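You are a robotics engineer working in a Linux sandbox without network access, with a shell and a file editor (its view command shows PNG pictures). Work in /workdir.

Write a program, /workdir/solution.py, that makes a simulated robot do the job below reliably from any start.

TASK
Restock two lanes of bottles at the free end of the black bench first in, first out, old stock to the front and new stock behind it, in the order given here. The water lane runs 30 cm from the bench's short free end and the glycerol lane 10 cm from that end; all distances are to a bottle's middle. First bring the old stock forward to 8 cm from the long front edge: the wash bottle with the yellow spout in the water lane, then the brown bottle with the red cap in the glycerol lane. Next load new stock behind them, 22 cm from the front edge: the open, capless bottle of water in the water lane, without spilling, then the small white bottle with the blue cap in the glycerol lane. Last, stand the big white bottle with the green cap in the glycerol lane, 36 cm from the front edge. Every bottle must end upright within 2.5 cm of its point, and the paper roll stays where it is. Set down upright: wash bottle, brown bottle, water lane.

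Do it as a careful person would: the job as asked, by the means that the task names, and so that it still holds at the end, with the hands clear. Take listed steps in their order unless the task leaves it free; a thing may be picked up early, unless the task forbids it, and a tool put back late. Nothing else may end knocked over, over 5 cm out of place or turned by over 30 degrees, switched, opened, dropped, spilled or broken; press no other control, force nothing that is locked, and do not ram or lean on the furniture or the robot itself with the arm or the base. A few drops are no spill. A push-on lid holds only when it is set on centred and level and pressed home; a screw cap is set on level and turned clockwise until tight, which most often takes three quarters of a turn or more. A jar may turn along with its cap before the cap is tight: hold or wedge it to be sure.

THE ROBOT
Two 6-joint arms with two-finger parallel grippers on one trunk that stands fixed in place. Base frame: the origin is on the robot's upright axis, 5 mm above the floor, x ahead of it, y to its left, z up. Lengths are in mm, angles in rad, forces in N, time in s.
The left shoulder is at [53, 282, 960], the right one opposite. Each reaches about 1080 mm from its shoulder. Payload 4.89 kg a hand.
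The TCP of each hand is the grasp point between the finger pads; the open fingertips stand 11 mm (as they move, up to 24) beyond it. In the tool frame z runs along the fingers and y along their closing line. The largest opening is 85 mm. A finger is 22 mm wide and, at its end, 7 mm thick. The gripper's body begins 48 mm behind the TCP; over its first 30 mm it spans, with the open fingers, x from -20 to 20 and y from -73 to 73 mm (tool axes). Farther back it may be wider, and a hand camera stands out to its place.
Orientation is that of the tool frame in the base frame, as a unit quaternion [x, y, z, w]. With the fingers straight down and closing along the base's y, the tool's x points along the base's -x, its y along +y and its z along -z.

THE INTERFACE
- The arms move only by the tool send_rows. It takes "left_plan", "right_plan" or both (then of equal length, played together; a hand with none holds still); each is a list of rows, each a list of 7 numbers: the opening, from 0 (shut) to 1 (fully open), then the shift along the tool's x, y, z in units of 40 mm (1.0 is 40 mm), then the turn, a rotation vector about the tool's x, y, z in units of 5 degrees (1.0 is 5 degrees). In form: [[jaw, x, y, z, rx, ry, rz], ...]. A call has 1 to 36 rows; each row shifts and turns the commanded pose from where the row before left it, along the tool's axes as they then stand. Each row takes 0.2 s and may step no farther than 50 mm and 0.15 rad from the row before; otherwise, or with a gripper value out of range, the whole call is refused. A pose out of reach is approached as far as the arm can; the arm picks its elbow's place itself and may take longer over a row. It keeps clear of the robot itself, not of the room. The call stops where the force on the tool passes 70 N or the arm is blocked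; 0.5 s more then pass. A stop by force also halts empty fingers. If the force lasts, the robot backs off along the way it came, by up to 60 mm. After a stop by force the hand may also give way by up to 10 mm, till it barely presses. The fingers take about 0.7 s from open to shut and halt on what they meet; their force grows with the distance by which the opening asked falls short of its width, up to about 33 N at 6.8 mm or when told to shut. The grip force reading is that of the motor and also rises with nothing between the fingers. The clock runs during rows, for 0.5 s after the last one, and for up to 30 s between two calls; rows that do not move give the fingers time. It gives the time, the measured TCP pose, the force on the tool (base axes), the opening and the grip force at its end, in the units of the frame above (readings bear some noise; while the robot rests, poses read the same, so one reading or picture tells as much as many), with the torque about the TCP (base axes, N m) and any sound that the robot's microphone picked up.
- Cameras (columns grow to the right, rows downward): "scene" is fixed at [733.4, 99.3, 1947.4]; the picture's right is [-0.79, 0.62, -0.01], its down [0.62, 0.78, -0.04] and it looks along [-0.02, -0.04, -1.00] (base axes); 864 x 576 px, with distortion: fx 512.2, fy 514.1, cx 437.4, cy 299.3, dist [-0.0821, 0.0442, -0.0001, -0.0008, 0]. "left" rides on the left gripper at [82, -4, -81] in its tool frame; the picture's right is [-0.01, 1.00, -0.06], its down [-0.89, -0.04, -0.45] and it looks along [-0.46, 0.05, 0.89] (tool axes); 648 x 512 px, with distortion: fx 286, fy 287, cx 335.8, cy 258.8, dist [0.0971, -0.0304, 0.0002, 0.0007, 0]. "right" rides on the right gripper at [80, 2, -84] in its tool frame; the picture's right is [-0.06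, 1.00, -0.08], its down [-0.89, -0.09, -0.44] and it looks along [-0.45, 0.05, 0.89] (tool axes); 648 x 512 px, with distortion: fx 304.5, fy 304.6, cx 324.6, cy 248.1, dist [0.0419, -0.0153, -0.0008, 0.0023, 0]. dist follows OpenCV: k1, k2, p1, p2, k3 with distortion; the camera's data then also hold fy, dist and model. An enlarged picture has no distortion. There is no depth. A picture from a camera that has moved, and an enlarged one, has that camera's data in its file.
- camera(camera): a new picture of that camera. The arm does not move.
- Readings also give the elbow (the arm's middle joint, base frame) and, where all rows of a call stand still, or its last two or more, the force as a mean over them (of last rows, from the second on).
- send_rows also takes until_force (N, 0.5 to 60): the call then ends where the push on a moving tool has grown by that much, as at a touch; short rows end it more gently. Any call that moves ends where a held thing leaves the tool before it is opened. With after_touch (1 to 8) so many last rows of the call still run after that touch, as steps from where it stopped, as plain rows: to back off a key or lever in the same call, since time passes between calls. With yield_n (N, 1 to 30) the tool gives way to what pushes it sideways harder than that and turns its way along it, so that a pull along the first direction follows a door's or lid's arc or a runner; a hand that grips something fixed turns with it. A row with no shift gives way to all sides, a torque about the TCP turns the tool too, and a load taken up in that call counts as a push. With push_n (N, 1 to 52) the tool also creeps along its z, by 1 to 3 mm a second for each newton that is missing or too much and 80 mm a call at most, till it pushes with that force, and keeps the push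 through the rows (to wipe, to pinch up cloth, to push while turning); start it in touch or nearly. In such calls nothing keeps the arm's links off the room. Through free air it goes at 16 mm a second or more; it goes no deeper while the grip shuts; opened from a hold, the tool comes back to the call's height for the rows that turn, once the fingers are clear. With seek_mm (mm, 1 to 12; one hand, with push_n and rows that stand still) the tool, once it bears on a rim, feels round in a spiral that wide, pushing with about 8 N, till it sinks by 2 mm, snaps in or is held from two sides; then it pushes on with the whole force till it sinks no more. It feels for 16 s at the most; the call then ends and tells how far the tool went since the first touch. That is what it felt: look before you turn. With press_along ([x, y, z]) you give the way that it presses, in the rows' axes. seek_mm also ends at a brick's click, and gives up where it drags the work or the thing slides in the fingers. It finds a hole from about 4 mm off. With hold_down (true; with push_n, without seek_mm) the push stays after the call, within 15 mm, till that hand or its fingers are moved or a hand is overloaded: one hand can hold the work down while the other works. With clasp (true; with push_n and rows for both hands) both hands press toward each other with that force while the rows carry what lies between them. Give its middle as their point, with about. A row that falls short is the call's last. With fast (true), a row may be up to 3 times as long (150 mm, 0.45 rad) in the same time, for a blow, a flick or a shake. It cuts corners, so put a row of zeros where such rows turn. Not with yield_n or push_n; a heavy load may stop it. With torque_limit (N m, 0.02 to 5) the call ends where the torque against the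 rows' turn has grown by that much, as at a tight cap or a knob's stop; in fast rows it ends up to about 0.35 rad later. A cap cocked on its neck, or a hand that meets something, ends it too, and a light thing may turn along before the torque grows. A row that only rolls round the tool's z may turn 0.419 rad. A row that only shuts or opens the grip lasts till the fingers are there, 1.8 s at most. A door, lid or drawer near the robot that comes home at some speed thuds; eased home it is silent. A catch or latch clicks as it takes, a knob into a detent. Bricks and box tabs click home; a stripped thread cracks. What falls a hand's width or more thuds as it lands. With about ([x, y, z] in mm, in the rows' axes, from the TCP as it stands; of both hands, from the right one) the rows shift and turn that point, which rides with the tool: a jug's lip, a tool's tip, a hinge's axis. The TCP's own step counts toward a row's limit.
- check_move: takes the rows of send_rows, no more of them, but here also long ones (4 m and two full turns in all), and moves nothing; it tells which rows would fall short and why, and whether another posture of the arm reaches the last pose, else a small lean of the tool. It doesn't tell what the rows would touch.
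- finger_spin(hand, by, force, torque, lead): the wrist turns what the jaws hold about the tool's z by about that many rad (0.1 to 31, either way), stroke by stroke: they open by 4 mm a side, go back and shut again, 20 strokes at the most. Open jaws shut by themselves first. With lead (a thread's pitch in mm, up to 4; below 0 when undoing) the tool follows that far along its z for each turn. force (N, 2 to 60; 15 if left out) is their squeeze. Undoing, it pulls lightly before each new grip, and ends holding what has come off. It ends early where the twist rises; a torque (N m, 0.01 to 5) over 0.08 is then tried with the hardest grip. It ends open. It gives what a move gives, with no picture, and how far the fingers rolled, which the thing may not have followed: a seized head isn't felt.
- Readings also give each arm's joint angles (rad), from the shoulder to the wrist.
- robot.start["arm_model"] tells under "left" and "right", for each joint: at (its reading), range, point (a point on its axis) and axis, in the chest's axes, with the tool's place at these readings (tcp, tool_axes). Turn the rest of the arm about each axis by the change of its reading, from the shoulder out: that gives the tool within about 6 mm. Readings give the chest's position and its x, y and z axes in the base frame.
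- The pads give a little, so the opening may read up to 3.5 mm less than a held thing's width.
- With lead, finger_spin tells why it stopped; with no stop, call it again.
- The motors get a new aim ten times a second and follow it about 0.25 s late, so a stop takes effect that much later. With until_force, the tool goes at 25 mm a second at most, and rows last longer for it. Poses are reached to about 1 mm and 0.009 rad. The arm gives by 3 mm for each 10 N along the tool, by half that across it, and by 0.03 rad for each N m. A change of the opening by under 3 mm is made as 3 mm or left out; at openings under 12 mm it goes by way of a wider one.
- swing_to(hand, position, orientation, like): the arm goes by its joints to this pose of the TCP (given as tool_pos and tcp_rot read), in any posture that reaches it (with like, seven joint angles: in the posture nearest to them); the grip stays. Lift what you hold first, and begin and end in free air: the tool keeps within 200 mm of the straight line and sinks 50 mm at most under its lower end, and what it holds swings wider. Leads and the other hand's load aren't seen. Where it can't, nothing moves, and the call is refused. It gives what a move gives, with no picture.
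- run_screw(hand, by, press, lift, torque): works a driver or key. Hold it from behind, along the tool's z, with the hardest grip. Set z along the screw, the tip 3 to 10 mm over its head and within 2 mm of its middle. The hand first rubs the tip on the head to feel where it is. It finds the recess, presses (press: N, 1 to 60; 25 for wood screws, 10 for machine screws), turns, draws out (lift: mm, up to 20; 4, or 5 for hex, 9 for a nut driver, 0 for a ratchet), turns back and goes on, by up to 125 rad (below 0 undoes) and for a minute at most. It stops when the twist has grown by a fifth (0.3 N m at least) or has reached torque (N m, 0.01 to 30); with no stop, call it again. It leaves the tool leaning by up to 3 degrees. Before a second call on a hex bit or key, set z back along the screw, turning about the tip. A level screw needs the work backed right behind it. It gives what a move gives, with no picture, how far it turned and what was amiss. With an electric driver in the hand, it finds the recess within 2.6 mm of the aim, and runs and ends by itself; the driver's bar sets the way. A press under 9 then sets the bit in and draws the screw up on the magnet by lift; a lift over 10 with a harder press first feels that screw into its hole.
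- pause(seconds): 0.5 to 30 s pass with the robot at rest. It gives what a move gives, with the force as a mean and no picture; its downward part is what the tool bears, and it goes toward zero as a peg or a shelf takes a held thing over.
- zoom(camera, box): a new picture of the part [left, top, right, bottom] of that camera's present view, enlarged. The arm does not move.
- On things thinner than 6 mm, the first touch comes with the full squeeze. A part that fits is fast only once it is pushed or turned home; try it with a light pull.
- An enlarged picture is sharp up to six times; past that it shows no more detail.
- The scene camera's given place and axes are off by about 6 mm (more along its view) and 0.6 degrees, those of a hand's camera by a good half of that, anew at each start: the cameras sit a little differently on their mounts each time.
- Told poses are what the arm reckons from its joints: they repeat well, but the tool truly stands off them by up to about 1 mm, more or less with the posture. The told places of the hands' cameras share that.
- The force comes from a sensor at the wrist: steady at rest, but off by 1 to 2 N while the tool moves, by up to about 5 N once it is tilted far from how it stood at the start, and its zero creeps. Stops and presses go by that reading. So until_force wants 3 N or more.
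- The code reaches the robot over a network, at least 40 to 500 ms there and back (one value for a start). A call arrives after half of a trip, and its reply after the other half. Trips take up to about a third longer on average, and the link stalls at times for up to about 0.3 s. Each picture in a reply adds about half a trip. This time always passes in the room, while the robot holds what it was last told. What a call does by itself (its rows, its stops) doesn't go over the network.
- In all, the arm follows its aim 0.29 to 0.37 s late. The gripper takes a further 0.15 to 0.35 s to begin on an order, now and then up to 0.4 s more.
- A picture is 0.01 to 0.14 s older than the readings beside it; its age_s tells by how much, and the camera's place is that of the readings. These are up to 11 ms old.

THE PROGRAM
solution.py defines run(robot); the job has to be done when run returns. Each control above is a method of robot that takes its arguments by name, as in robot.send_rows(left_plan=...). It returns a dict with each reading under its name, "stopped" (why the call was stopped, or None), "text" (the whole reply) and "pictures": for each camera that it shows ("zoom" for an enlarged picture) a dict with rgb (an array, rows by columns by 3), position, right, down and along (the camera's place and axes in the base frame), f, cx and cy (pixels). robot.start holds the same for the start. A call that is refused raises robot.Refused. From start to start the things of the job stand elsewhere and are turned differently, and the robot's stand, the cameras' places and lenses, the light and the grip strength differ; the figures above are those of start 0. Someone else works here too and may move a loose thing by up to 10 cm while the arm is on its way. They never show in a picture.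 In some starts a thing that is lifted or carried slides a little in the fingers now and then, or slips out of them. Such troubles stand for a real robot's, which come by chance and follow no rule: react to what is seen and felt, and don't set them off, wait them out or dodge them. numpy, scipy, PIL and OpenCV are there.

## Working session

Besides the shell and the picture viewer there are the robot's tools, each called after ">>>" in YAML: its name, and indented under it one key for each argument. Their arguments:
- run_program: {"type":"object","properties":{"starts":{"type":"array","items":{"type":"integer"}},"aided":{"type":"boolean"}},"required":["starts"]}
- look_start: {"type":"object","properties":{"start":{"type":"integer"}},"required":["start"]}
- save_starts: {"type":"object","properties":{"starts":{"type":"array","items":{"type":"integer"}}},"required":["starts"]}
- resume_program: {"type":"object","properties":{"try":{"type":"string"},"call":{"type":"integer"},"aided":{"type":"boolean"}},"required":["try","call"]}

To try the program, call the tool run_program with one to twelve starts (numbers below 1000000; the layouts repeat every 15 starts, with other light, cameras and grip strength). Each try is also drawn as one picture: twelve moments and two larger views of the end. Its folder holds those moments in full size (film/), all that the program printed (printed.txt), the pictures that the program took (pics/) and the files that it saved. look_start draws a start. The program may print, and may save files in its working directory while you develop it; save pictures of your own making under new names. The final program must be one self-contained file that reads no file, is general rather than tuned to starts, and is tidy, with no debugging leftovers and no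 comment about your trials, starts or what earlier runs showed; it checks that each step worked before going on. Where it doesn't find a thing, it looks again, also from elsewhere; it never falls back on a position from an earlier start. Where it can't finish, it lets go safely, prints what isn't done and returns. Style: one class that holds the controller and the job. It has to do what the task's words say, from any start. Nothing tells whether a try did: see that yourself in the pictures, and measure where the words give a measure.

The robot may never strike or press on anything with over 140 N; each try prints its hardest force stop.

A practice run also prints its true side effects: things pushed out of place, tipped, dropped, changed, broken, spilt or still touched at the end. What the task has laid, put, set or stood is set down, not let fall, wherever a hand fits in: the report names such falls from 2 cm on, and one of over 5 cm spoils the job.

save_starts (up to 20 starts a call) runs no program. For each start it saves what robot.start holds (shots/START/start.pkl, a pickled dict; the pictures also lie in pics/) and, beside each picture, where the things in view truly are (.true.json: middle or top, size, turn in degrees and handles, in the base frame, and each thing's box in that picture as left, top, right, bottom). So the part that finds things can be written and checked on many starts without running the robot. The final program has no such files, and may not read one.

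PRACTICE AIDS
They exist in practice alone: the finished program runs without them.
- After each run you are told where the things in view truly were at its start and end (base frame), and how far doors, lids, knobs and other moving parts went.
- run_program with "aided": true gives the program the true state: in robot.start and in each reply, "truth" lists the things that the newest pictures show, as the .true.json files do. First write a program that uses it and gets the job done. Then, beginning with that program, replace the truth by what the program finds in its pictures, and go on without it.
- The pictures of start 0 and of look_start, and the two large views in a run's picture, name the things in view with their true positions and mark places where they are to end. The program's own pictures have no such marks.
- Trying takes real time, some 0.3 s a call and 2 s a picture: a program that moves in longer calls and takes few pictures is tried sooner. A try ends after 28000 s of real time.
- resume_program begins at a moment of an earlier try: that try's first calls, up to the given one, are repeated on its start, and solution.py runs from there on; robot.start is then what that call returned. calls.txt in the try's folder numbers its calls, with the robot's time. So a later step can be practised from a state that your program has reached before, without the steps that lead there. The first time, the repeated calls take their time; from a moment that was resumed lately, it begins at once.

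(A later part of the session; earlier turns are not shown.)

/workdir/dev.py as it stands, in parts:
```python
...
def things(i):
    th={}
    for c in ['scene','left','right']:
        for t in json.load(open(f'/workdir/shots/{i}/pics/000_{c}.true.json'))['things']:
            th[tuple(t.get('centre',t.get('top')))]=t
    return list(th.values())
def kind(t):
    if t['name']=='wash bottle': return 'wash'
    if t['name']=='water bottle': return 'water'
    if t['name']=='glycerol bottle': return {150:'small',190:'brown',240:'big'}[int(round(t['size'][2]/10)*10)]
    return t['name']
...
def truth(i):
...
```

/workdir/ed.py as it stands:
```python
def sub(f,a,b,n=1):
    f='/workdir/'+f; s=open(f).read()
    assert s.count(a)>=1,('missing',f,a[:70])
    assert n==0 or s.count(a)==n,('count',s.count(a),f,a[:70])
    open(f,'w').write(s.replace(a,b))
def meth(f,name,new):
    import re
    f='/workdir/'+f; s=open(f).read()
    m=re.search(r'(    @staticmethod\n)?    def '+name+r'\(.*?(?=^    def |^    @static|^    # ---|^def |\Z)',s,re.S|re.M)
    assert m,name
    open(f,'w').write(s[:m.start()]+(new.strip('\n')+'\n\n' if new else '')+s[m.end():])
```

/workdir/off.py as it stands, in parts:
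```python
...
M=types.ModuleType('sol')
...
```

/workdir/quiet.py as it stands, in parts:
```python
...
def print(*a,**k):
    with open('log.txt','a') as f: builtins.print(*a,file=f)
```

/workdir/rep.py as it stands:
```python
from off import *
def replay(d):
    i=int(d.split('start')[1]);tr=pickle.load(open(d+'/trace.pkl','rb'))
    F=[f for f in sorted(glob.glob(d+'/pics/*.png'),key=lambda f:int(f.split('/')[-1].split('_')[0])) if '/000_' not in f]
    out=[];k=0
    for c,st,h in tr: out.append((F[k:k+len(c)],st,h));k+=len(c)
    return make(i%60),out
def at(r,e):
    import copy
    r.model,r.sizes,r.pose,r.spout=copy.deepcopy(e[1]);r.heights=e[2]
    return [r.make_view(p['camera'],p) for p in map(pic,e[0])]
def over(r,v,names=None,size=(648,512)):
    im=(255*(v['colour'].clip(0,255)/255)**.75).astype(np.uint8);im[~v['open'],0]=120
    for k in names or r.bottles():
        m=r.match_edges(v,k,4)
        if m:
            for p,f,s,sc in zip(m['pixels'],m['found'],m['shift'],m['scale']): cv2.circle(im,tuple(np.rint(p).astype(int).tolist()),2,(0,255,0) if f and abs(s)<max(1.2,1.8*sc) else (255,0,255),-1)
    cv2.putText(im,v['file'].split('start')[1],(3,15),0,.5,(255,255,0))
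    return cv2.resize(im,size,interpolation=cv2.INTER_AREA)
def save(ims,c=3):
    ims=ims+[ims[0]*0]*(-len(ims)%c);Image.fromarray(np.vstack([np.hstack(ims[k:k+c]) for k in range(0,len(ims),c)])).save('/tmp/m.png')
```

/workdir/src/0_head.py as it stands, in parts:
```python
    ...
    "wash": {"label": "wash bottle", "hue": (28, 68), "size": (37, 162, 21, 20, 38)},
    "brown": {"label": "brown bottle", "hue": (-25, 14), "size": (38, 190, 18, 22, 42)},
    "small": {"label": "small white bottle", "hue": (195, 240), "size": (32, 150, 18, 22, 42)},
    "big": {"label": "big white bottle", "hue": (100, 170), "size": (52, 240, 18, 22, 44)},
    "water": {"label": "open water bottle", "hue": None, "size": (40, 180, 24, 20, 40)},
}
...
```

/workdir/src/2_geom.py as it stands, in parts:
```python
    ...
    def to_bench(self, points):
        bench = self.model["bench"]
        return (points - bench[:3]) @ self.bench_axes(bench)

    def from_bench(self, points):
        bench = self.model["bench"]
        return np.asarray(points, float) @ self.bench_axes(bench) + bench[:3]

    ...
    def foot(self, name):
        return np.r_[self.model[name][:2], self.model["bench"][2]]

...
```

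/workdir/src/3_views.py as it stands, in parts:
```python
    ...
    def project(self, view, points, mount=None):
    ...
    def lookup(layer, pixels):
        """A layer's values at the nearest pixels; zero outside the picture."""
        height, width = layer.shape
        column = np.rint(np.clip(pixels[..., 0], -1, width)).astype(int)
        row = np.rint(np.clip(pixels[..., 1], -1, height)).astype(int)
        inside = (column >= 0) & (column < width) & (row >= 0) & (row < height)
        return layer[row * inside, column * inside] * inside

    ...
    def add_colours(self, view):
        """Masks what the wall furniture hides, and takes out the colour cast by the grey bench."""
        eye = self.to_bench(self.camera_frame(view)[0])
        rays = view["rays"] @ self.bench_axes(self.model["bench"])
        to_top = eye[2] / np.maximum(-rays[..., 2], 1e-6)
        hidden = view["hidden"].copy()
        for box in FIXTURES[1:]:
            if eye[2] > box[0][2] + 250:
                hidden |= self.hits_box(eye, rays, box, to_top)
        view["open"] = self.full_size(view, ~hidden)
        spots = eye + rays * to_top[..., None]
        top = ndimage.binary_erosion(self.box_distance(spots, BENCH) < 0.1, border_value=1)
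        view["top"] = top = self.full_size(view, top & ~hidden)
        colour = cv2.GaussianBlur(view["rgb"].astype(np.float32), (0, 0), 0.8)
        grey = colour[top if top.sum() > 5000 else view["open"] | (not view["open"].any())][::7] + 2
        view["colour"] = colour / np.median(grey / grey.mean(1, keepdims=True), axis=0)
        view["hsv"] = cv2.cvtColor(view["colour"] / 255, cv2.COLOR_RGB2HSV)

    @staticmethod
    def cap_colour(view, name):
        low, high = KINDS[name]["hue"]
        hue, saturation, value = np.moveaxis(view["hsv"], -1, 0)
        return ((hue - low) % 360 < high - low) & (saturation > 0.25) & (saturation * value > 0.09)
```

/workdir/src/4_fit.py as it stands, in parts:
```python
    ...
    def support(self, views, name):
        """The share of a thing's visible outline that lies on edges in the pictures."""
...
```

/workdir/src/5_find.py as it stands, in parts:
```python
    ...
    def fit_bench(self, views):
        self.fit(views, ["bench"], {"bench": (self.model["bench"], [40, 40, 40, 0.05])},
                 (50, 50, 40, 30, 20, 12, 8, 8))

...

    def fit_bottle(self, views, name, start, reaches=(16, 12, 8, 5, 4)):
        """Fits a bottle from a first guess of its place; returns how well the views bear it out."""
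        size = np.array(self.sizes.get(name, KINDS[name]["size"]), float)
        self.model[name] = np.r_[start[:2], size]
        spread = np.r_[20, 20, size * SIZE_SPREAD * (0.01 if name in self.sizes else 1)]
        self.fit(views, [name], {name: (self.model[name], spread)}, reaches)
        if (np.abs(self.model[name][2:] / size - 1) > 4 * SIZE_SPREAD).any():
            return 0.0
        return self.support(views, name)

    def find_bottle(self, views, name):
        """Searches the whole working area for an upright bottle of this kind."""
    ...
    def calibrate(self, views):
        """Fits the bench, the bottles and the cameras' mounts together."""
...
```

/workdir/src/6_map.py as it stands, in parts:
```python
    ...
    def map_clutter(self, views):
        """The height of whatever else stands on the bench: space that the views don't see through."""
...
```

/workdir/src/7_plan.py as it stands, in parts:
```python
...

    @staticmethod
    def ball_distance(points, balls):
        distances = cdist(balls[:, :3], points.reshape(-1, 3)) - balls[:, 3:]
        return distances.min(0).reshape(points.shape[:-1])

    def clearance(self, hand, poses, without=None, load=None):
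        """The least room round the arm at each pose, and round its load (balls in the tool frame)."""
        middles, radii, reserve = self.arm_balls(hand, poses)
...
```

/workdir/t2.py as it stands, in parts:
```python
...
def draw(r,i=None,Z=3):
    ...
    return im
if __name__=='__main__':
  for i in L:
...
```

>>> run_program:
  starts: [61,62,64,65,66,67,68,70,71,72,73,74]

```text
start 61: the program did not end by itself; ended at 244 s after 124 calls; force stops 0; side effects: none; picture: runs/011_start61/film.png
truly, at the start (base frame, mm): wash bottle middle [805.0, -637.0, 984.0], turned 163.0 degrees; wash worktop top [1010.0, -574.0, 886.0], turned -176.0 degrees; glycerol bottle middle [370.0, -778.0, 981.0], turned -43.0 degrees; water bottle middle [735.0, -490.0, 976.0], turned -159.0 degrees; glycerol bottle middle [508.0, -730.0, 961.0], turned -152.0 degrees; glycerol bottle middle [719.0, -762.0, 1006.0], turned -6.0 degrees
truly, at the end (base frame, mm): wash bottle middle [578.0, -333.0, 984.0], turned 169.0 degrees; wash worktop top [1010.0, -574.0, 886.0], turned -176.0 degrees; glycerol bottle middle [369.0, -346.0, 981.0], turned -20.0 degrees; water bottle middle [735.0, -490.0, 976.0], turned -159.0 degrees; glycerol bottle middle [508.0, -730.0, 961.0], turned -152.0 degrees; glycerol bottle middle [719.0, -762.0, 1006.0], turned -6.0 degrees

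start 62: the program ran to its end; ended at 462 s after 262 calls; force stops 0; side effects: none; picture: runs/011_start62/film.png
truly, at the start (base frame, mm): wash bottle middle [976.0, -8.0, 977.0], turned -147.0 degrees; wash worktop top [1095.0, 186.0, 879.0], turned -135.0 degrees; glycerol bottle middle [773.0, -439.0, 974.0], turned 64.0 degrees; water bottle middle [826.0, 49.0, 969.0], turned 80.0 degrees; glycerol bottle middle [825.0, -282.0, 954.0], turned 1.0 degrees; glycerol bottle middle [1007.0, -169.0, 999.0], turned -148.0 degrees; empty jar middle [772.0, 233.0, 949.0], turned -9.0 degrees
truly, at the end (base frame, mm): wash bottle middle [609.0, 88.0, 977.0], turned -135.0 degrees; wash worktop top [1095.0, 186.0, 879.0], turned -135.0 degrees; glycerol bottle middle [461.0, -59.0, 974.0], turned 70.0 degrees; water bottle middle [703.0, -21.0, 969.0], turned 81.0 degrees; glycerol bottle middle [560.0, -161.0, 954.0], turned 23.0 degrees; glycerol bottle middle [658.0, -261.0, 999.0], turned -148.0 degrees
goals {'wash': [604, 80], 'brown': [462, -60], 'water': [702, -20], 'small': [560, -160], 'big': [658, -260]}

start 64: the program ran to its end; ended at 485 s after 293 calls; force stops 0; side effects: none; picture: runs/011_start64/film.png
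truly, at the start (base frame, mm): wash bottle middle [971.0, -83.0, 992.0], turned -134.0 degrees; glycerol bottle middle [698.0, -469.0, 983.0], turned 143.0 degrees; water bottle middle [804.0, -24.0, 978.0], turned 60.0 degrees; glycerol bottle middle [787.0, -308.0, 963.0], turned 99.0 degrees; glycerol bottle middle [937.0, -232.0, 1008.0], turned -45.0 degrees
truly, at the end (base frame, mm): wash bottle middle [597.0, 42.0, 992.0], turned -114.0 degrees; glycerol bottle middle [447.0, -103.0, 983.0], turned -174.0 degrees; water bottle middle [690.0, -71.0, 978.0], turned 61.0 degrees; glycerol bottle middle [542.0, -206.0, 963.0], turned 114.0 degrees; glycerol bottle middle [636.0, -308.0, 1008.0], turned -51.0 degrees
goals {'wash': [596, 32], 'brown': [448, -103], 'water': [690, -71], 'small': [543, -206], 'big': [637, -309]}

start 65: the program ran to its end; ended at 401 s after 237 calls; force stops 0; side effects: none; picture: runs/011_start65/film.png
truly, at the start (base frame, mm): wash bottle middle [1027.0, 246.0, 992.0], turned -127.0 degrees; glycerol bottle middle [768.0, -147.0, 978.0], turned -122.0 degrees; water bottle middle [848.0, 281.0, 973.0], turned 149.0 degrees; glycerol bottle middle [850.0, -30.0, 958.0], turned 139.0 degrees; glycerol bottle middle [964.0, 75.0, 1003.0], turned 88.0 degrees
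truly, at the end (base frame, mm): wash bottle middle [638.0, 151.0, 992.0], turned -127.0 degrees; wash worktop top [1114.0, 290.0, 883.0], turned -131.0 degrees; glycerol bottle middle [503.0, -5.0, 978.0], turned -123.0 degrees; water bottle middle [740.0, 52.0, 973.0], turned 155.0 degrees; glycerol bottle middle [607.0, -98.0, 958.0], turned 143.0 degrees; glycerol bottle middle [713.0, -190.0, 1003.0], turned 78.0 degrees
goals {'wash': [633, 145], 'brown': [502, -6], 'water': [739, 54], 'small': [608, -97], 'big': [713, -189]}

start 66: the program ran to its end; ended at 399 s after 216 calls; force stops 0; side effects: none; picture: runs/011_start66/film.png
truly, at the start (base frame, mm): wash bottle middle [959.0, 114.0, 986.0], turned -137.0 degrees; wash worktop top [1082.0, 141.0, 876.0], turned -137.0 degrees; glycerol bottle middle [763.0, -265.0, 970.0], turned 57.0 degrees; water bottle middle [799.0, 203.0, 965.0], turned -96.0 degrees; glycerol bottle middle [808.0, -141.0, 950.0], turned -69.0 degrees; glycerol bottle middle [919.0, -79.0, 995.0], turned 133.0 degrees
truly, at the end (base frame, mm): wash bottle middle [595.0, 51.0, 986.0], turned -149.0 degrees; wash worktop top [1082.0, 141.0, 876.0], turned -137.0 degrees; glycerol bottle middle [442.0, -91.0, 970.0], turned 52.0 degrees; water bottle middle [685.0, -54.0, 965.0], turned -101.0 degrees; glycerol bottle middle [539.0, -192.0, 950.0], turned -65.0 degrees; glycerol bottle middle [633.0, -294.0, 995.0], turned 136.0 degrees
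goals {'wash': [589, 46], 'brown': [443, -90], 'water': [685, -56], 'small': [538, -193], 'big': [634, -295]}

start 67: the program ran to its end; ended at 398 s after 207 calls; force stops 0; side effects: none; picture: runs/011_start67/film.png
truly, at the start (base frame, mm): wash bottle middle [939.0, -23.0, 973.0], turned -149.0 degrees; glycerol bottle middle [644.0, -378.0, 970.0], turned -115.0 degrees; water bottle middle [780.0, 120.0, 965.0], turned 78.0 degrees; glycerol bottle middle [748.0, -226.0, 950.0], turned 131.0 degrees; glycerol bottle middle [887.0, -159.0, 995.0], turned 131.0 degrees
truly, at the end (base frame, mm): wash bottle middle [650.0, 6.0, 973.0], turned -149.0 degrees; glycerol bottle middle [492.0, -128.0, 970.0], turned -101.0 degrees; water bottle middle [736.0, -104.0, 965.0], turned 75.0 degrees; glycerol bottle middle [584.0, -234.0, 950.0], turned 119.0 degrees; glycerol bottle middle [677.0, -341.0, 995.0], turned 125.0 degrees
goals {'wash': [645, 3], 'brown': [494, -127], 'water': [736, -103], 'small': [585, -233], 'big': [676, -340]}

start 68: the program crashed; ended at 1174 s after 649 calls; force stops 0; side effects: none; picture: runs/011_start68/film.png
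truly, at the start (base frame, mm): wash bottle middle [820.0, 231.0, 990.0], turned -142.0 degrees; glycerol bottle middle [668.0, -216.0, 981.0], turned 16.0 degrees; water bottle middle [707.0, 257.0, 976.0], turned -48.0 degrees; glycerol bottle middle [738.0, -37.0, 961.0], turned -82.0 degrees; glycerol bottle middle [841.0, 65.0, 1006.0], turned 155.0 degrees
truly, at the end (base frame, mm): wash bottle middle [572.0, 141.0, 990.0], turned -163.0 degrees; glycerol bottle middle [443.0, -20.0, 981.0], turned 13.0 degrees; water bottle middle [707.0, 257.0, 976.0], turned -48.0 degrees; glycerol bottle middle [738.0, -37.0, 961.0], turned -82.0 degrees; glycerol bottle middle [841.0, 65.0, 1006.0], turned 155.0 degrees
goals {'wash': [565, 138], 'brown': [441, -19], 'water': [675, 52], 'small': [551, -106], 'big': [662, -192]}
Traceback (most recent call last):
  File "solution.py", line 989, in run
    Restocker(robot).restock()
    ~~~~~~~~~~~~~~~~~~~~~~~~^^
  File "solution.py", line 1005, in _restock2
    try: _restock(self)
         ~~~~~~~~^^^^^^
  File "solution.py", line 980, in restock
    raise RuntimeError("no")
RuntimeError: no

start 70: the program did not end by itself; ended at 125 s after 61 calls; force stops 0; side effects: none; picture: runs/011_start70/film.png
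truly, at the start (base frame, mm): wash bottle middle [1017.0, 195.0, 988.0], turned -133.0 degrees; wash worktop top [1121.0, 264.0, 888.0], turned -134.0 degrees; glycerol bottle middle [739.0, -245.0, 983.0], turned 125.0 degrees; water bottle middle [826.0, 296.0, 978.0], turned -55.0 degrees; glycerol bottle middle [852.0, -47.0, 963.0], turned -125.0 degrees; glycerol bottle middle [979.0, 44.0, 1008.0], turned 31.0 degrees
truly, at the end (base frame, mm): wash bottle middle [1017.0, 195.0, 988.0], turned -133.0 degrees; wash worktop top [1121.0, 264.0, 888.0], turned -134.0 degrees; glycerol bottle middle [739.0, -245.0, 983.0], turned 125.0 degrees; water bottle middle [826.0, 296.0, 978.0], turned -55.0 degrees; glycerol bottle middle [852.0, -47.0, 963.0], turned -125.0 degrees; glycerol bottle middle [979.0, 44.0, 1008.0], turned 31.0 degrees; kitchen roll middle [1186.0, 288.0, 1003.0], turned 136.0 degrees; specimen jar middle [1113.0, -138.0, 988.0], turned 178.0 degrees; safety goggles middle [1111.0, 570.0, 934.0], turned -117.0 degrees

start 71: the program ran to its end; ended at 385 s after 209 calls; force stops 0; side effects: none; picture: runs/011_start71/film.png
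truly, at the start (base frame, mm): wash bottle middle [877.0, -30.0, 985.0], turned -166.0 degrees; wash worktop top [1089.0, 68.0, 880.0], turned -142.0 degrees; glycerol bottle middle [646.0, -374.0, 974.0], turned 172.0 degrees; water bottle middle [755.0, 70.0, 969.0], turned -147.0 degrees; glycerol bottle middle [742.0, -274.0, 954.0], turned -92.0 degrees; glycerol bottle middle [921.0, -194.0, 999.0], turned -63.0 degrees
truly, at the end (base frame, mm): wash bottle middle [597.0, 22.0, 985.0], turned -156.0 degrees; wash worktop top [1089.0, 68.0, 880.0], turned -142.0 degrees; glycerol bottle middle [433.0, -108.0, 974.0], turned 171.0 degrees; water bottle middle [679.0, -96.0, 969.0], turned -158.0 degrees; glycerol bottle middle [521.0, -219.0, 954.0], turned -76.0 degrees; glycerol bottle middle [605.0, -328.0, 999.0], turned -60.0 degrees
goals {'wash': [591, 16], 'brown': [434, -108], 'water': [678, -94], 'small': [521, -218], 'big': [608, -328]}

start 72: the program ran to its end; ended at 609 s after 300 calls; force stops 0; side effects: none; picture: runs/011_start72/film.png
truly, at the start (base frame, mm): wash bottle middle [889.0, 94.0, 993.0], turned -138.0 degrees; wash worktop top [1081.0, 143.0, 883.0], turned -136.0 degrees; glycerol bottle middle [692.0, -307.0, 978.0], turned 53.0 degrees; water bottle middle [728.0, 206.0, 973.0], turned 79.0 degrees; glycerol bottle middle [758.0, -153.0, 958.0], turned 179.0 degrees; glycerol bottle middle [944.0, -41.0, 1003.0], turned -55.0 degrees; specimen jar middle [855.0, -288.0, 933.0], turned 64.0 degrees
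truly, at the end (base frame, mm): wash bottle middle [598.0, 45.0, 993.0], turned -148.0 degrees; wash worktop top [1081.0, 143.0, 883.0], turned -136.0 degrees; glycerol bottle middle [446.0, -96.0, 978.0], turned 53.0 degrees; water bottle middle [686.0, -59.0, 973.0], turned 84.0 degrees; glycerol bottle middle [543.0, -198.0, 958.0], turned -166.0 degrees; glycerol bottle middle [641.0, -297.0, 1003.0], turned -56.0 degrees
goals {'wash': [589, 43], 'brown': [445, -96], 'water': [686, -58], 'small': [543, -197], 'big': [640, -298]}

start 73: the program ran to its end; ended at 556 s after 268 calls; force stops 0; side effects: none; picture: runs/011_start73/film.png
truly, at the start (base frame, mm): wash bottle middle [963.0, 132.0, 985.0], turned -154.0 degrees; wash worktop top [1075.0, 198.0, 885.0], turned -137.0 degrees; glycerol bottle middle [675.0, -214.0, 980.0], turned 35.0 degrees; water bottle middle [794.0, 192.0, 975.0], turned -55.0 degrees; glycerol bottle middle [741.0, -114.0, 960.0], turned -161.0 degrees; glycerol bottle middle [892.0, -43.0, 1005.0], turned 133.0 degrees; specimen jar middle [806.0, -399.0, 935.0], turned -130.0 degrees
truly, at the end (base frame, mm): wash bottle middle [593.0, 105.0, 985.0], turned -171.0 degrees; wash worktop top [1075.0, 198.0, 885.0], turned -137.0 degrees; glycerol bottle middle [435.0, -34.0, 980.0], turned 35.0 degrees; water bottle middle [677.0, 2.0, 975.0], turned -57.0 degrees; glycerol bottle middle [534.0, -135.0, 960.0], turned -166.0 degrees; glycerol bottle middle [629.0, -238.0, 1005.0], turned 138.0 degrees
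goals {'wash': [583, 104], 'brown': [437, -33], 'water': [679, 2], 'small': [533, -135], 'big': [629, -237]}

start 74: the program ran to its end; ended at 383 s after 219 calls; force stops 0; side effects: none; picture: runs/011_start74/film.png
truly, at the start (base frame, mm): wash bottle middle [998.0, 252.0, 982.0], turned -159.0 degrees; wash worktop top [1109.0, 303.0, 878.0], turned -130.0 degrees; glycerol bottle middle [802.0, -199.0, 973.0], turned -55.0 degrees; water bottle middle [798.0, 337.0, 968.0], turned 132.0 degrees; glycerol bottle middle [872.0, -27.0, 953.0], turned -162.0 degrees; glycerol bottle middle [1049.0, 114.0, 998.0], turned -149.0 degrees
truly, at the end (base frame, mm): wash bottle middle [639.0, 151.0, 982.0], turned -166.0 degrees; wash worktop top [1109.0, 303.0, 878.0], turned -130.0 degrees; glycerol bottle middle [502.0, -4.0, 973.0], turned -59.0 degrees; water bottle middle [738.0, 59.0, 968.0], turned 130.0 degrees; glycerol bottle middle [610.0, -93.0, 953.0], turned -149.0 degrees; glycerol bottle middle [718.0, -182.0, 998.0], turned -154.0 degrees
goals {'wash': [632, 149], 'brown': [503, -4], 'water': [739, 60], 'small': [611, -94], 'big': [718, -184]}
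```

```bash
cd /workdir; for s in 61 70; do echo == $s; ls runs/011_start$s; cat runs/011_start$s/printed.txt; tail -3 runs/011_start$s/calls.txt; tail -4 runs/011_start$s/log.txt | cut -c1-200; done; dmesg 2>/dev/null | tail -5; cat /sys/fs/cgroup/memory.max /sys/fs/cgroup/memory.events /sys/fs/cgroup/memory.peak 2>/dev/null
cat > lg.sh <<'E'
for d in "$@"; do echo "== $d"; grep -v "  carry\|cand\|weight" $d/log.txt | awk '($2=="check" && ($4<0.55 || $6>4)) || ($2=="down" && ($3>2||$3<-2)) || ($2=="placed" && $4!="True") || ($2!="check" && $2!="down" && $2!="placed" && $2!="PLAN")' | cut -c1-170; done
E
sh lg.sh runs/011_start{62,64,68,72,73}
```

```text
== 61
calls.txt
film
film.png
log.txt
pics
printed.txt
solution.py
122 239.5 s pause
123 239.7 s camera
124 243.6 s send_rows
[223]   carry 35.7 [1.3, -1.3, -6.9] [0.23, 0.22, -0.07]
[227]   carry 35.7 [1.7, -1.6, -7.3] [0.24, 0.25, -0.05]
[231]   carry 35.7 [1.6, -0.9, -7.2] [0.15, 0.23, -0.01]
[233] down 0.2
== 70
calls.txt
film
film.png
log.txt
pics
printed.txt
solution.py
59 105.3 s pause
60 105.3 s camera
61 125.1 s send_rows
[104] cand big [466. 394.   0.] 0.73 0.73
[104] cand water [538. 114.   0.] 0.76 0.87
[104] survey wash [587. 322.] 0.94 brown [ 93. 431.] 0.93 small [313. 373.] 0.98 big [467. 400.] 0.97 water [539. 115.] 0.88
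[104] PLAN wash left [1002.6   184.83 1048.15   -0.31    1.08    0.  ] 0.13 27 0.0
== runs/011_start62
[117] survey wash [491. 401.] 0.79 brown [ 55. 570.] 0.88 small [204. 493.] 0.98 big [412. 540.] 0.97 water [437. 258.] 0.88
[154] ABORT 41.9 [1.2, 1.5, 5.6] -0.7
[156] down 16.5
[253] ABORT 35.2 [-0.4, 1.0, 3.9] -1.4
[254] down 15.1
[397] down 3.8
== runs/011_start64
[103] survey wash [485. 419.] 0.87 brown [ 39. 519.] 0.91 small [212. 461.] 0.98 big [374. 506.] 0.98 water [416. 263.] 0.92
[160] down 3.2
[326] STOP right stopped in row 7 (right hand): the held thing left the tool; the commanded pose is now the measured one [ 0.04  0.29  0.93  0.   -0.01  0.  ] [0.1, 0.5, 
[326] ABORT 24.8 [0.1, 0.5, 1.4] -1.5
[337]    check big 0.13 0.13 0.5 [60, 68, 7, 14]
[337] placed big False [329.3 465.8   0. ]
[435] survey wash [296.  80.] 0.65 brown [99. 80.] 0.85 small [100. 220.] 0.97 big [355. 485.] 0.98 water [301. 220.] 0.93
== runs/011_start68
[105] survey wash [518. 221.] 0.76 brown [ 85. 380.] 0.89 small [269. 324.] 0.98 big [413. 343.] 0.98 water [351. 553.] 0.59
[125]    check water 0.47 0.37 0.7 [39, 0, 3]
[145] STOP left None [-0.06  0.09 -0.24 -0.06 -0.   -0.05] [0.7, -0.1, -3.0]
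[145] ABORT 43.9 [0.7, -0.1, -3.0] -0.4
[158]    check water 0.43 0.43 0.5 [0, 39, 0, 0]
[158] placed wash False [306.2 167.7   0. ]
[254] survey wash [306. 168.] 0.68 brown [ 85. 380.] 0.90 small [269. 324.] 0.98 big [413. 343.] 0.98 water [349. 554.] 0.54
[266]    check water 0.45 0.45 0.6 [39, 0, 17]
[294]    check water 0.49 0.49 1.5 [14, 39, 0, 0]
[303]    check water 0.42 0.42 0.2 [39, 0, 24]
[404] survey wash [294.  76.] 0.54 brown [ 85. 380.] 0.86 small [269. 325.] 0.98 big [413. 343.] 0.98 water [352. 554.] 0.56
[417]    check water 0.37 0.42 1.3 [39, 0, 24]
[455]    check water 0.37 0.39 0.5 [4, 39, 0, 0]
[455] placed brown False [100.1  81.8   0. ]
[553] survey wash [294.  76.] 0.60 brown [100.  82.] 0.80 small [269. 324.] 0.98 big [413. 343.] 0.98 water [352. 553.] 0.57
[568]    check water 0.42 0.46 1.6 [32, 0, 37]
[572]    check water 0.38 0.4 0.2 [30]
[678] survey wash [294.  76.] 0.59 brown [100.  82.] 0.80 small [269. 324.] 0.98 big [413. 343.] 0.96 water [349. 554.] 0.53
[690]    check water 0.49 0.48 0.5 [32, 0, 37]
[694]    check water 0.39 0.5 2.2 [30]
[698] MISSED 0.0
[802] survey wash [295.  76.] 0.58 brown [101.  82.] 0.78 small [269. 324.] 0.94 big [413. 342.] 0.90 water [352. 553.] 0.55
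[814]    check water 0.42 0.49 1.4 [32, 0, 37]
[818]    check water 0.44 0.44 0.1 [31]
[822] MISSED 0.0
[923] survey wash [295.  76.] 0.55 brown [100.  82.] 0.84 small [269. 325.] 0.93 big [413. 343.] 0.93 water [349. 554.] 0.53
[936]    check water 0.51 0.45 0.4 [32, 0, 38]
[941]    check water 0.4 0.5 1.6 [30]
[944] MISSED 0.0
[1049] survey wash [295.  76.] 0.59 brown [100.  82.] 0.82 small [269. 325.] 0.93 big [413. 343.] 0.92 water [352. 554.] 0.58
[1064]    check water 0.42 0.46 1.5 [31, 0, 37]
[1068]    check water 0.45 0.45 1.2 [30]
[1071] MISSED 0.0
[1173] survey wash [295.  76.] 0.59 brown [100.  82.] 0.83 small [269. 325.] 0.93 big [413. 343.] 0.91 water [349. 554.] 0.55
== runs/011_start72
[122] survey wash [539. 250.] 0.83 brown [131. 402.] 0.94 small [285. 337.] 0.97 big [497. 386.] 0.97 water [513.  57.] 0.84
[198]    check water 0.53 0.58 0.8 [33, 17, 0]
[399] STOP right None [  2.88   1.6  -12.24   0.     0.01   0.  ] [0.2, -0.3, -28.4]
[441] STOP right None [  3.04   0.83 -10.74  -0.     0.01  -0.  ] [-0.2, 0.0, -28.7]
[484] STOP right stopped in row 1 (right hand): the held thing left the tool; the commanded pose is now the measured one [42.37 22.72  7.16  0.02 -0.01 -0.  ] [-0.8, -0.4
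[484] ABORT 0.0 [-0.8, -0.4, 1.3] -1.2
[523] STOP right None [  2.69   0.15 -10.94  -0.     0.    -0.01] [-0.2, 0.1, -29.3]
== runs/011_start73
[124] survey wash [580. 315.] 0.84 brown [150. 375.] 0.91 small [266. 346.] 0.97 big [425. 399.] 0.98 water [514. 161.] 0.90
[257] survey wash [580. 315.] 0.84 brown [150. 375.] 0.91 small [266. 347.] 0.98 big [425. 399.] 0.98 water [514. 161.] 0.90
[317] down 2.8
```

```bash
cd /workdir && head -9 runs/011_start73/log.txt | cut -c1-150; grep -n PLAN runs/011_start73/log.txt | head -2; sed -n '56,72p' runs/011_start73/calls.txt | tr '\n' ';'; echo; grep "cand water" runs/011_start68/log.txt | head -6; awk -F'[][]' '$2>385' runs/011_start72/log.txt | grep -v check | cut -c1-170;  awk -F'[][]' '$2>315 && $2<330 || $2>440' runs/011_start64/log.txt | grep -v check | cut -c1-120; awk -F'[][]' '$2>135 && $2<158 || $2>235 && $2<256' runs/011_start62/log.txt | grep -v check | cut -c1-120; grep PLAN runs/011_start62/log.txt; for d in runs/011*; do grep weight $d/log.txt | awk '{printf "%s ", $3}'; echo; done
```

```text
[124] cand wash [586. 314.   0.] 0.85 0.7
[124] cand brown [146. 370.   0.] 0.72 0.75
[124] cand small [266. 346.   0.] 0.72 0.73
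[124] cand big [426. 402.   0.] 0.76 0.84
[124] cand water [514. 154.   0.] 0.81 0.89
[124] survey wash [580. 315.] 0.84 brown [150. 375.] 0.91 small [266. 346.] 0.97 big [425. 399.] 0.98 water [514. 161.] 0.90
[257] cand wash [578. 314.   0.] 0.85 0.83
[257] cand brown [154. 370.   0.] 0.78 0.89
[257] cand small [266. 346.   0.] 0.79 0.98
13:[257] PLAN wash left [ 943.77  123.58 1045.87    0.1     1.08    0.  ] 0.29 14 0.0
33:[329] PLAN brown left [ 672.6  -210.99 1078.23   -0.8     1.08    0.  ] 0.04 44 0.0
56 113.2 s camera;57 119.1 s send_rows;58 124.5 s send_rows;59 126.0 s pause;60 126.4 s camera;61 140.7 s send_rows;62 142.1 s pause;63 142.5 s camera;64 144.8 s send_rows;65 146.2 s pause;66 146.7 s camera;67 149.0 s send_rows;68 150.4 s pause;69 150.9 s camera;70 153.4 s send_rows;71 154.9 s pause;72 155.3 s camera;
[105] cand water [482. 106.   0.] 0.58 0.46
[105] cand water [658. 306.   0.] 0.46 0.09
[105] cand water [346. 554.   0.] 0.46 0.55
[105] cand water [626. 290.   0.] 0.3 0.05
[254] cand water [474. 114.   0.] 0.78 0.44
[254] cand water [346. 554.   0.] 0.52 0.54
[399] STOP right None [  2.88   1.6  -12.24   0.     0.01   0.  ] [0.2, -0.3, -28.4]
[401] down 0.2
[415] placed big True [496.8 385.4   0. ]
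[415] PLAN big right [ 936.88  -42.57 1126.44    0.34    0.91    0.  ] 0.07 41 0.0
[441] STOP right None [  3.04   0.83 -10.74  -0.     0.01  -0.  ] [-0.2, 0.0, -28.7]
[443] down 0.4
[457] placed big True [498.9 383.9   0. ]
[457] PLAN big right [ 937.33  -40.12 1126.44    0.34    0.91    0.  ] 0.07 41 0.0
[483] weight -6.3 0.0 [0.11, 0.05, 0.08]
[484] STOP right stopped in row 1 (right hand): the held thing left the tool; the commanded pose is now the measured one [42.37 22.72  7.16  0.02 -0.01 -0.  ] [-0.8, -0.4
[484] ABORT 0.0 [-0.8, -0.4, 1.3] -1.2
[498] placed big True [499.4 383.1   0. ]
[498] PLAN big right [ 937.16  -39.09 1126.44    0.34    0.91    0.  ] 0.07 41 0.0
[523] STOP right None [  2.69   0.15 -10.94  -0.     0.    -0.01] [-0.2, 0.1, -29.3]
[525] down 0.4
[540] placed big True [498.7 384.1   0. ]
[540] PLAN big right [ 937.29  -40.36 1126.44    0.34    0.91    0.  ] 0.08 42 0.0
[568] weight 30.0 35.5 [-0.15, 0.24, 0.01]
[573]   carry 35.5 [-0.3, -0.4, -29.1] [-0.06, 0.27, 0.06]
[577]   carry 35.5 [-0.9, -0.1, -29.2] [-0.17, 0.26, 0.01]
[581]   carry 35.5 [-0.4, -0.1, -28.3] [-0.1, 0.31, 0.02]
[585]   carry 35.5 [-0.6, -0.1, -28.9] [-0.06, 0.25, 0.05]
[588]   carry 35.5 [-0.2, 0.2, -28.4] [-0.13, 0.33, 0.0]
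[592]   carry 35.5 [-0.3, 0.4, -29.1] [-0.16, 0.25, -0.01]
[595] down 0.3
[606] placed big True [102.1 359.9   0. ]
[324] weight 18.8 35.2 [-0.16, 0.21, -0.01]
[326] STOP right stopped in row 7 (right hand): the held thing left the tool; the commanded pose is now the measured one
[326] ABORT 24.8 [0.1, 0.5, 1.4] -1.5
[457] weight 19.2 35.2 [-0.1, 0.21, 0.01]
[462]   carry 35.2 [0.9, 0.7, -17.0] [-0.15, 0.28, -0.03]
[465]   carry 35.2 [0.9, 0.5, -16.7] [-0.15, 0.31, 0.0]
[468]   carry 35.2 [0.9, 0.9, -17.0] [-0.19, 0.3, -0.04]
[471]   carry 35.2 [0.7, 0.3, -17.3] [-0.13, 0.24, 0.01]
[474] down 0.7
[483] placed big True [101.1 359.4   0. ]
[151] weight -2.2 41.9 [0.05, -0.07, 0.07]
[154] ABORT 41.9 [1.2, 1.5, 5.6] -0.7
[156] down 16.5
[249] weight -1.7 35.2 [-0.06, -0.06, -0.07]
[253] ABORT 35.2 [-0.4, 1.0, 3.9] -1.4
[254] down 15.1
[117] PLAN wash right [ 958.74  -16.74 1036.17    0.28    0.91    0.  ] 0.12 34 0.0
[168] PLAN wash right [ 922.13  -46.72 1036.65    0.34    1.08    0.  ] 0.1 34 0.0
[227] PLAN brown right [ 764.71 -434.44 1064.52   -0.66    0.35    0.  ] 0.2 41 0.0
[265] PLAN brown left [ 710.8  -361.94 1069.71   -0.88    0.75    0.  ] 0.07 64 0.0
[320] PLAN water right [ 822.55   46.93 1063.47    0.55    1.08    0.  ] 0.02 61 0.0
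[361] PLAN small right [ 821.06 -279.79 1033.39   -0.45    1.08    0.  ] 0.09 44 0.0
[406] PLAN big right [ 999.02 -171.26 1121.3     0.26    0.75    0.  ] 0.07 50 0.0
2.6 8.2 
-2.2 4.1 -1.7 7.5 5.8 4.4 16.6 
3.9 8.1 5.4 4.4 18.8 19.2 
1.1 1.8 3.4 4.9 1.8 7.5 
3.6 2.7 5.3 2.5 7.6 
2.6 8.9 5.7 6.9 19.8 
3.5 3.4 5.7 

3.5 6.1 6.0 4.0 12.4 
5.4 18.3 6.6 11.1 -6.3 30.0 
2.8 4.9 5.1 3.5 13.2 
2.7 10.8 5.5 5.6 20.4 
```

```bash
cd /workdir && cat >> rep.py <<'E'
def surveys(T):
    "index ranges of the tours"
    out=[];k=0
    for j,e in enumerate(T):
        if len(e[0])==1 and 'scene' in e[0][0] and e[2].min()>299:
            a=j
            while a>0 and T[a-1][2].min()>299 and 'scene' not in T[a-1][0][0]: a-=1
            out.append((a,j+1))
    return out
def tourviews(r,T,ab,after=True):
    import copy
    V=[];st=T[min(ab[1],len(T)-1)][1] if after else T[ab[0]][1]
    for e in T[ab[0]:ab[1]]: V+=at(r,(e[0],(st[0],st[1],e[1][2],st[3]),e[2]))
    return V
E
python3 - <<'E'
from rep import *
from t2 import draw
r,T=replay('runs/011_start68');S=surveys(T);print(S)
V=tourviews(r,T,S[0]);print(r.model['water']);r.model['water']=np.array([707,257,40,180,24,20,34.]);print(r.support(V,'water'))
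ims=[]
for v in V:
    p=r.project(v,r.foot('water')+[0,0,90])
    if r.lookup(v['open'],p): ims.append(over(r,v,['water','wash'],size=(486,384)))
r,T=replay('runs/011_start73');S=surveys(T);V=tourviews(r,T,S[0]);r.map_clutter(V);ims=ims[:11]+[cv2.resize(draw(r,73),(486,384))]
save(ims,4)
E
```

```text
[(0, 17), (21, 38), (43, 60), (64, 81), (83, 100), (102, 119), (121, 138), (140, 157), (159, 176)]
[ 968.04 -113.89   36.57  171.01   24.     20.16   43.69]
0.8033707865168539
```

View /tmp/m.png

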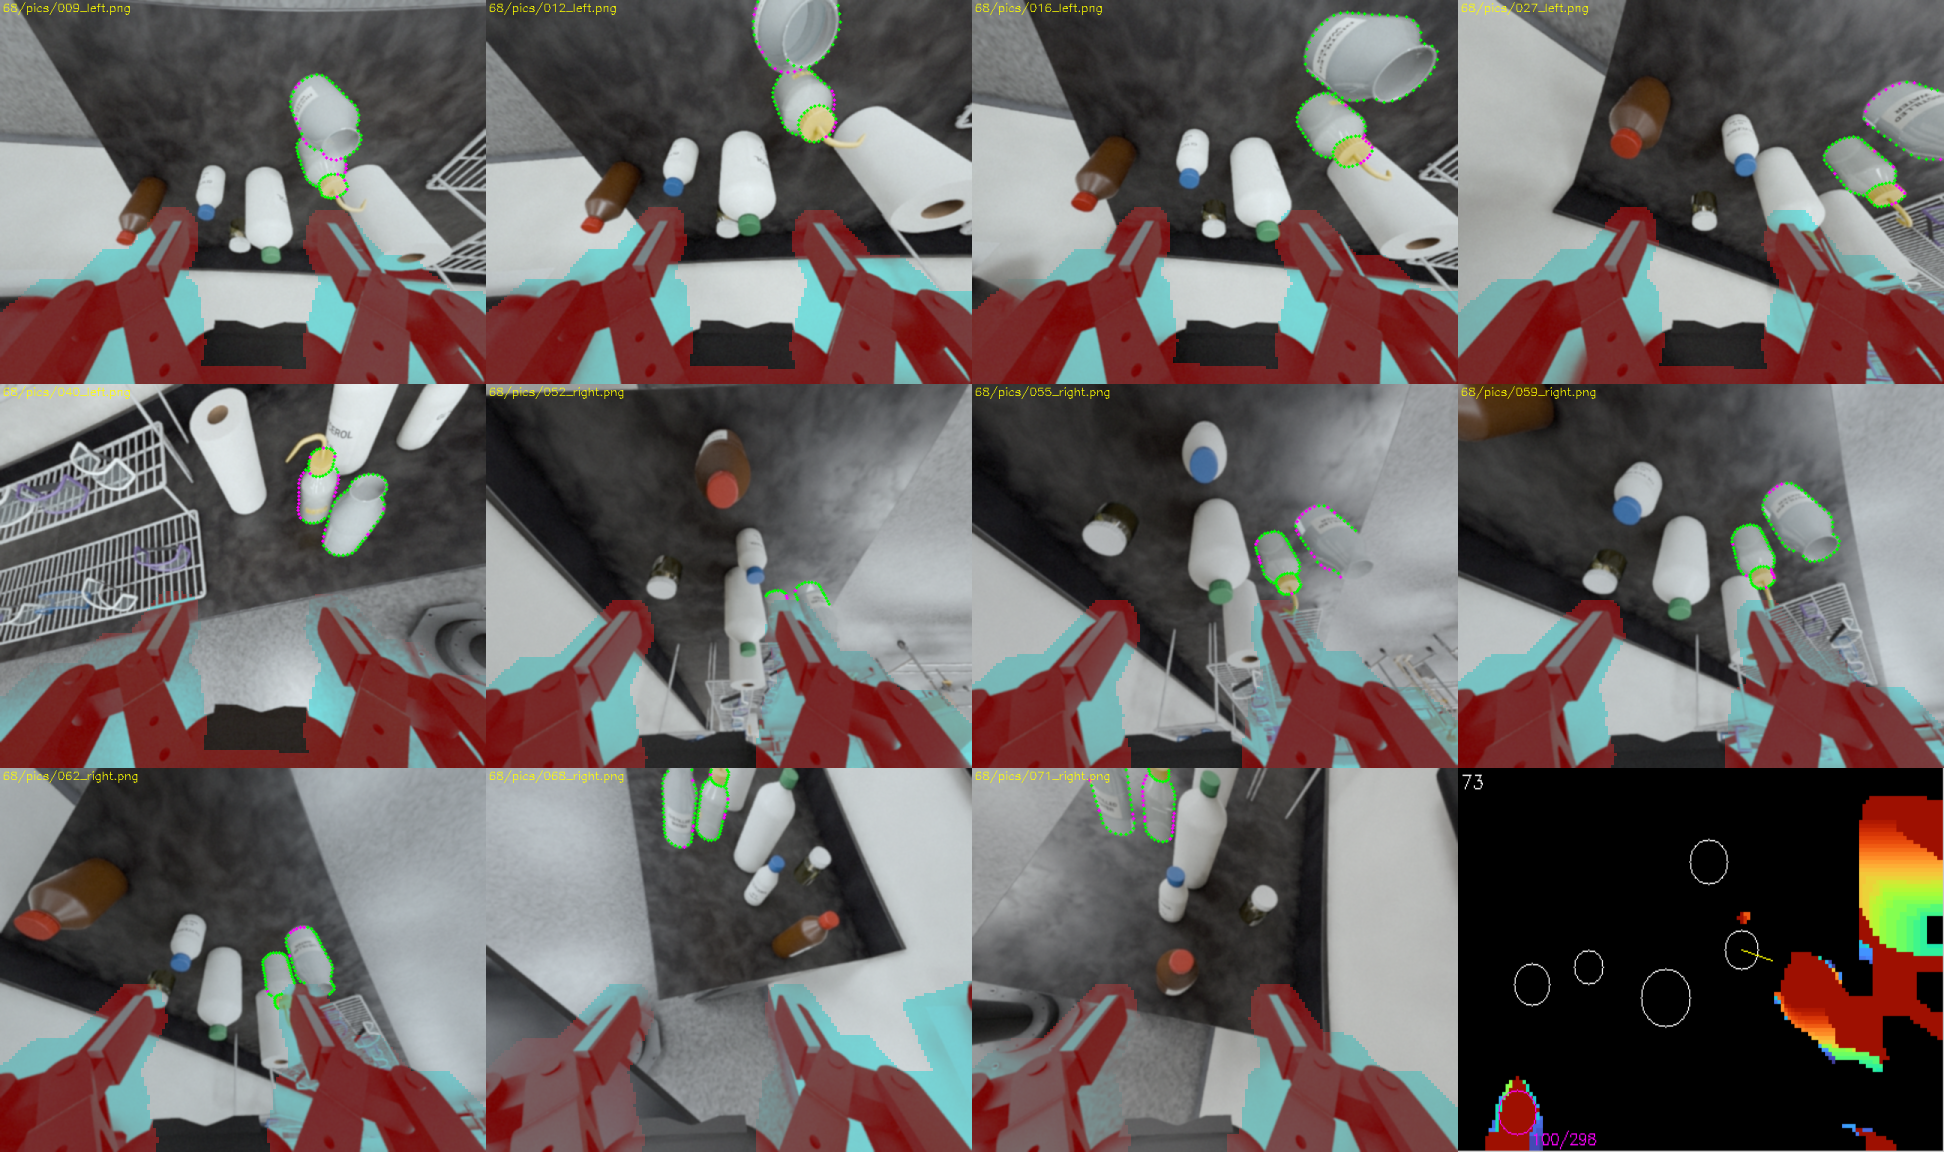

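```bash
cd /workdir && python3 - <<'E'
from rep import *
r,T=replay('runs/011_start68');S=surveys(T);r.note=print
V=tourviews(r,T,S[0],False);print(r.model['bench']);r.fit_bench(V);print(r.model['bench'])
[r.find_bottle(V,k) for k in list(M.KINDS)[:4]];r.calibrate(V);print(r.model)
print(r.to_bench(np.array([707,257,880.])))
for s in ([482,106],[474,114],[482,120],[490,130]):
    st=r.from_bench([*s,0])
    for re in ((16,12,8,5,4),(24,20,16,16,12,12,8,8,5,4)):
        print(s,round(r.fit_bottle(V,'water',st,re),2),r.model['water'])
print([ (t['size']) for i in range(15) for t in things(i) if kind(t)=='wash'])
print([ (t['size']) for i in range(8,60,15) for t in things(i) if kind(t)=='wash'])
print({tuple(t['size']) for i in range(60) for t in things(i) if kind(t) in('water','big','small','brown')})
E
```

```text
[314.54 -49.56 885.     0.91]
[315.17 -47.96 884.41   0.9 ]
cand wash [522. 226.   0.] 0.8 0.8
cand brown [ 90. 378.   0.] 0.78 0.9
cand small [266. 330.   0.] 0.74 0.85
cand big [418. 346.   0.] 0.73 0.85
{'scene': array([ 2.24, -5.24,  1.11, -0.  , -0.  , -0.  ]), 'left': array([ 0.64,  1.14, -1.31, -0.  , -0.  ,  0.  ]), 'right': array([ 3.83, -1.05,  2.  ,  0.  ,  0.  , -0.  ]), 'bench': array([316.5 , -48.76, 886.34,   0.91]), 'wash': array([809.38, 222.41,  38.6 , 160.4 ,  21.5 ,  19.36,  38.18]), 'brown': array([ 667.72, -216.33,   38.07,  188.94,   17.55,   21.43,   38.91]), 'small': array([737.63, -37.53,  32.61, 150.27,  17.48,  20.69,  39.75]), 'big': array([840.7 ,  64.69,  52.52, 239.64,  17.61,  20.02,  42.47])}
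[481.55 118.68  -6.34]
[482, 106] 0.46 [703.27 258.11  37.53 180.16  24.19  20.05  40.84]
[482, 106] 0.86 [706.72 255.94  40.21 180.34  23.94  19.71  33.52]
[474, 114] 0.86 [706.66 255.93  40.17 180.38  23.95  19.71  33.54]
[474, 114] 0.85 [706.72 255.94  40.21 180.34  23.94  19.71  33.51]
[482, 120] 0.86 [706.72 255.94  40.21 180.34  23.94  19.71  33.52]
[482, 120] 0.86 [706.72 255.94  40.21 180.34  23.94  19.71  33.51]
[490, 130] 0.18 [717.56 256.13  40.2  176.98  24.49  20.03  40.66]
[490, 130] 0.86 [706.72 255.94  40.21 180.34  23.94  19.71  33.52]
[[112.0, 77.0, 207.0], [106.0, 69.0, 195.0], [96.0, 76.0, 197.0], [105.0, 78.0, 218.0], [98.0, 79.0, 209.0], [96.0, 71.0, 220.0], [96.0, 75.0, 222.0], [99.0, 79.0, 195.0], [99.0, 79.0, 207.0], [97.0, 70.0, 212.0], [101.0, 73.0, 201.0], [97.0, 72.0, 211.0], [97.0, 77.0, 220.0], [108.0, 69.0, 200.0], [97.0, 69.0, 208.0]]
[[99.0, 79.0, 207.0], [99.0, 79.0, 207.0], [99.0, 79.0, 207.0], [99.0, 79.0, 207.0]]
{(104.0, 104.0, 240.0), (76.0, 76.0, 190.0), (80.0, 80.0, 180.0), (64.0, 64.0, 150.0)}
```

```bash
cd /workdir && python3 - <<'E'
from rep import *
for d in sorted(glob.glob('runs/01*')):
    try: r,T=replay(d)
    except Exception as e: continue
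    i=int(d.split('start')[1]);S=surveys(T);m=T[S[0][1]][1][0];tr=truth(i%60)
    print(i,[round(float(np.linalg.norm(m[k][:2]-tr[k][:2])),1) for k in M.KINDS])
E
python3 - <<'E'
from ed import *
sub('src/0_head.py','(38, 190, 18, 22, 42)','(38, 190, 18, 21, 40)')
sub('src/0_head.py','(32, 150, 18, 22, 42)','(32, 150, 18, 21, 40)')
sub('src/0_head.py','(52, 240, 18, 22, 44)','(52, 240, 18, 21, 42)')
sub('src/0_head.py','(40, 180, 24, 20, 40)','(40, 180, 24, 20, 35)')
sub('src/3_views.py','''        view["hsv"] = cv2.cvtColor(view["colour"] / 255, cv2.COLOR_RGB2HSV)
''','''        hue, saturation, value = cv2.split(cv2.cvtColor(view["colour"] / 255, cv2.COLOR_RGB2HSV))
        view["hue"], view["vivid"] = hue.astype(np.int16), (saturation > 0.25) & (saturation * value > 0.09)
''')
sub('src/3_views.py','''        hue, saturation, value = np.moveaxis(view["hsv"], -1, 0)
        return ((hue - low) % 360 < high - low) & (saturation > 0.25) & (saturation * value > 0.09)
''','''        return view["vivid"] & ((view["hue"] - low) % 360 < high - low)
''')
sub('src/5_find.py','def fit_bottle(self, views, name, start, reaches=(16, 12, 8, 5, 4)):','def fit_bottle(self, views, name, start, reaches=(24, 20, 16, 16, 12, 12, 8, 8, 5, 4)):')
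meth('src/7_plan.py','ball_distance','''
    @staticmethod
    def ball_distance(points, balls):
        parts = np.array_split(points.reshape(-1, 3), points.size // 15000 + 1)
        distances = [(cdist(balls[:, :3], part) - balls[:, 3:]).min(0) for part in parts]
        return np.concatenate(distances).reshape(points.shape[:-1])
''')
E
cat > t5.py <<'E'
from rep import *
import resource
def datasets():
    for d in sorted(glob.glob('runs/0[1-9]*')):
        try: r,T=replay(d)
        except Exception as e: continue
        i=int(d.split('start')[1])
        if len(sys.argv)>1 and str(i) not in sys.argv: continue
        yield i,r,tourviews(r,T,surveys(T)[0])
if __name__=='__main__':
  for i,r,V in datasets():
    tr=truth(i%60);r.sizes.pop('water');out=[]
    r.note=lambda *a:out.append(a[3:]);r.find_bottle(V,'water');e=np.linalg.norm(r.model['water'][:2]-tr['water'][:2])
    bs=r.bottle_scores;r.bottle_scores=lambda v,n,s:bs(v,n,s)*(np.linalg.norm(s[...,:2]-tr['water'][:2],axis=-1)>70);out.append('|');r.find_bottle(V,'water')
    print(i,round(e,1),*[o if o=='|' else f'{o[0]}/{o[1]}' for o in out],resource.getrusage(0).ru_maxrss//1024)
E
time python3 t5.py
```

```text
60 [1.1, 0.5, 1.1, 0.4, 0.2]
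63 [0.9, 2.2, 1.8, 1.4, 1.0]
69 [1.0, 0.9, 0.7, 0.3, 0.5]
62 [3.1, 1.4, 0.3, 0.2, 0.5]
64 [4.6, 1.9, 1.1, 0.9, 0.7]
65 [1.6, 0.9, 1.2, 1.4, 1.0]
66 [3.3, 1.2, 1.6, 1.3, 1.0]
67 [3.4, 0.9, 0.4, 0.7, 0.8]
68 [3.6, 0.4, 0.7, 0.4, 453.5]
71 [0.9, 1.4, 1.1, 1.3, 1.0]
72 [2.7, 1.3, 1.4, 0.2, 1.4]
73 [2.9, 0.8, 0.2, 0.6, 0.6]
74 [0.4, 0.3, 0.3, 0.8, 0.6]
60 0.2 0.77/0.9 | 0.53/0.13 0.37/0.25 0.32/0.05 0.25/0.27 255
63 1.0 0.75/0.86 | 0.41/0.23 0.37/0.09 0.21/0.08 0.2/0.32 382
69 0.5 0.87/0.93 | 0.41/0.33 0.37/0.23 0.33/0.13 0.24/0.35 385
62 0.5 0.84/0.88 0.66/0.0 | 0.66/0.0 0.47/0.0 0.36/0.38 0.3/0.11 390
64 0.7 0.86/0.92 | 0.35/0.15 0.25/0.47 0.21/0.31 0.2/0.12 390
65 1.0 0.71/0.84 | 0.34/0.14 0.23/0.21 0.22/0.32 0.2/0.1 392
66 1.0 0.78/0.89 | 0.41/0.17 0.31/0.22 0.21/0.27 0.21/0.11 394
67 0.7 0.75/0.9 0.64/0.0 | 0.64/0.0 0.42/0.34 0.41/0.11 0.29/0.0 394
68 1.1 0.58/0.86 0.46/0.13 0.46/0.62 | 0.46/0.13 0.46/0.62 0.3/0.08 0.24/0.25 394
71 1.0 0.74/0.89 | 0.31/0.0 0.25/0.1 0.23/0.1 0.2/0.36 394
72 1.4 0.54/0.84 0.5/0.56 | 0.5/0.56 0.33/0.2 0.29/0.1 0.25/0.16 394
73 0.6 0.81/0.9 | 0.45/0.14 0.43/0.0 0.22/0.08 0.22/0.28 394
74 0.6 0.83/0.89 | 0.55/0.0 0.41/0.0 0.32/0.11 0.3/0.23 394
real	0m35.447s
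user	0m35.192s
sys	0m0.541s
```

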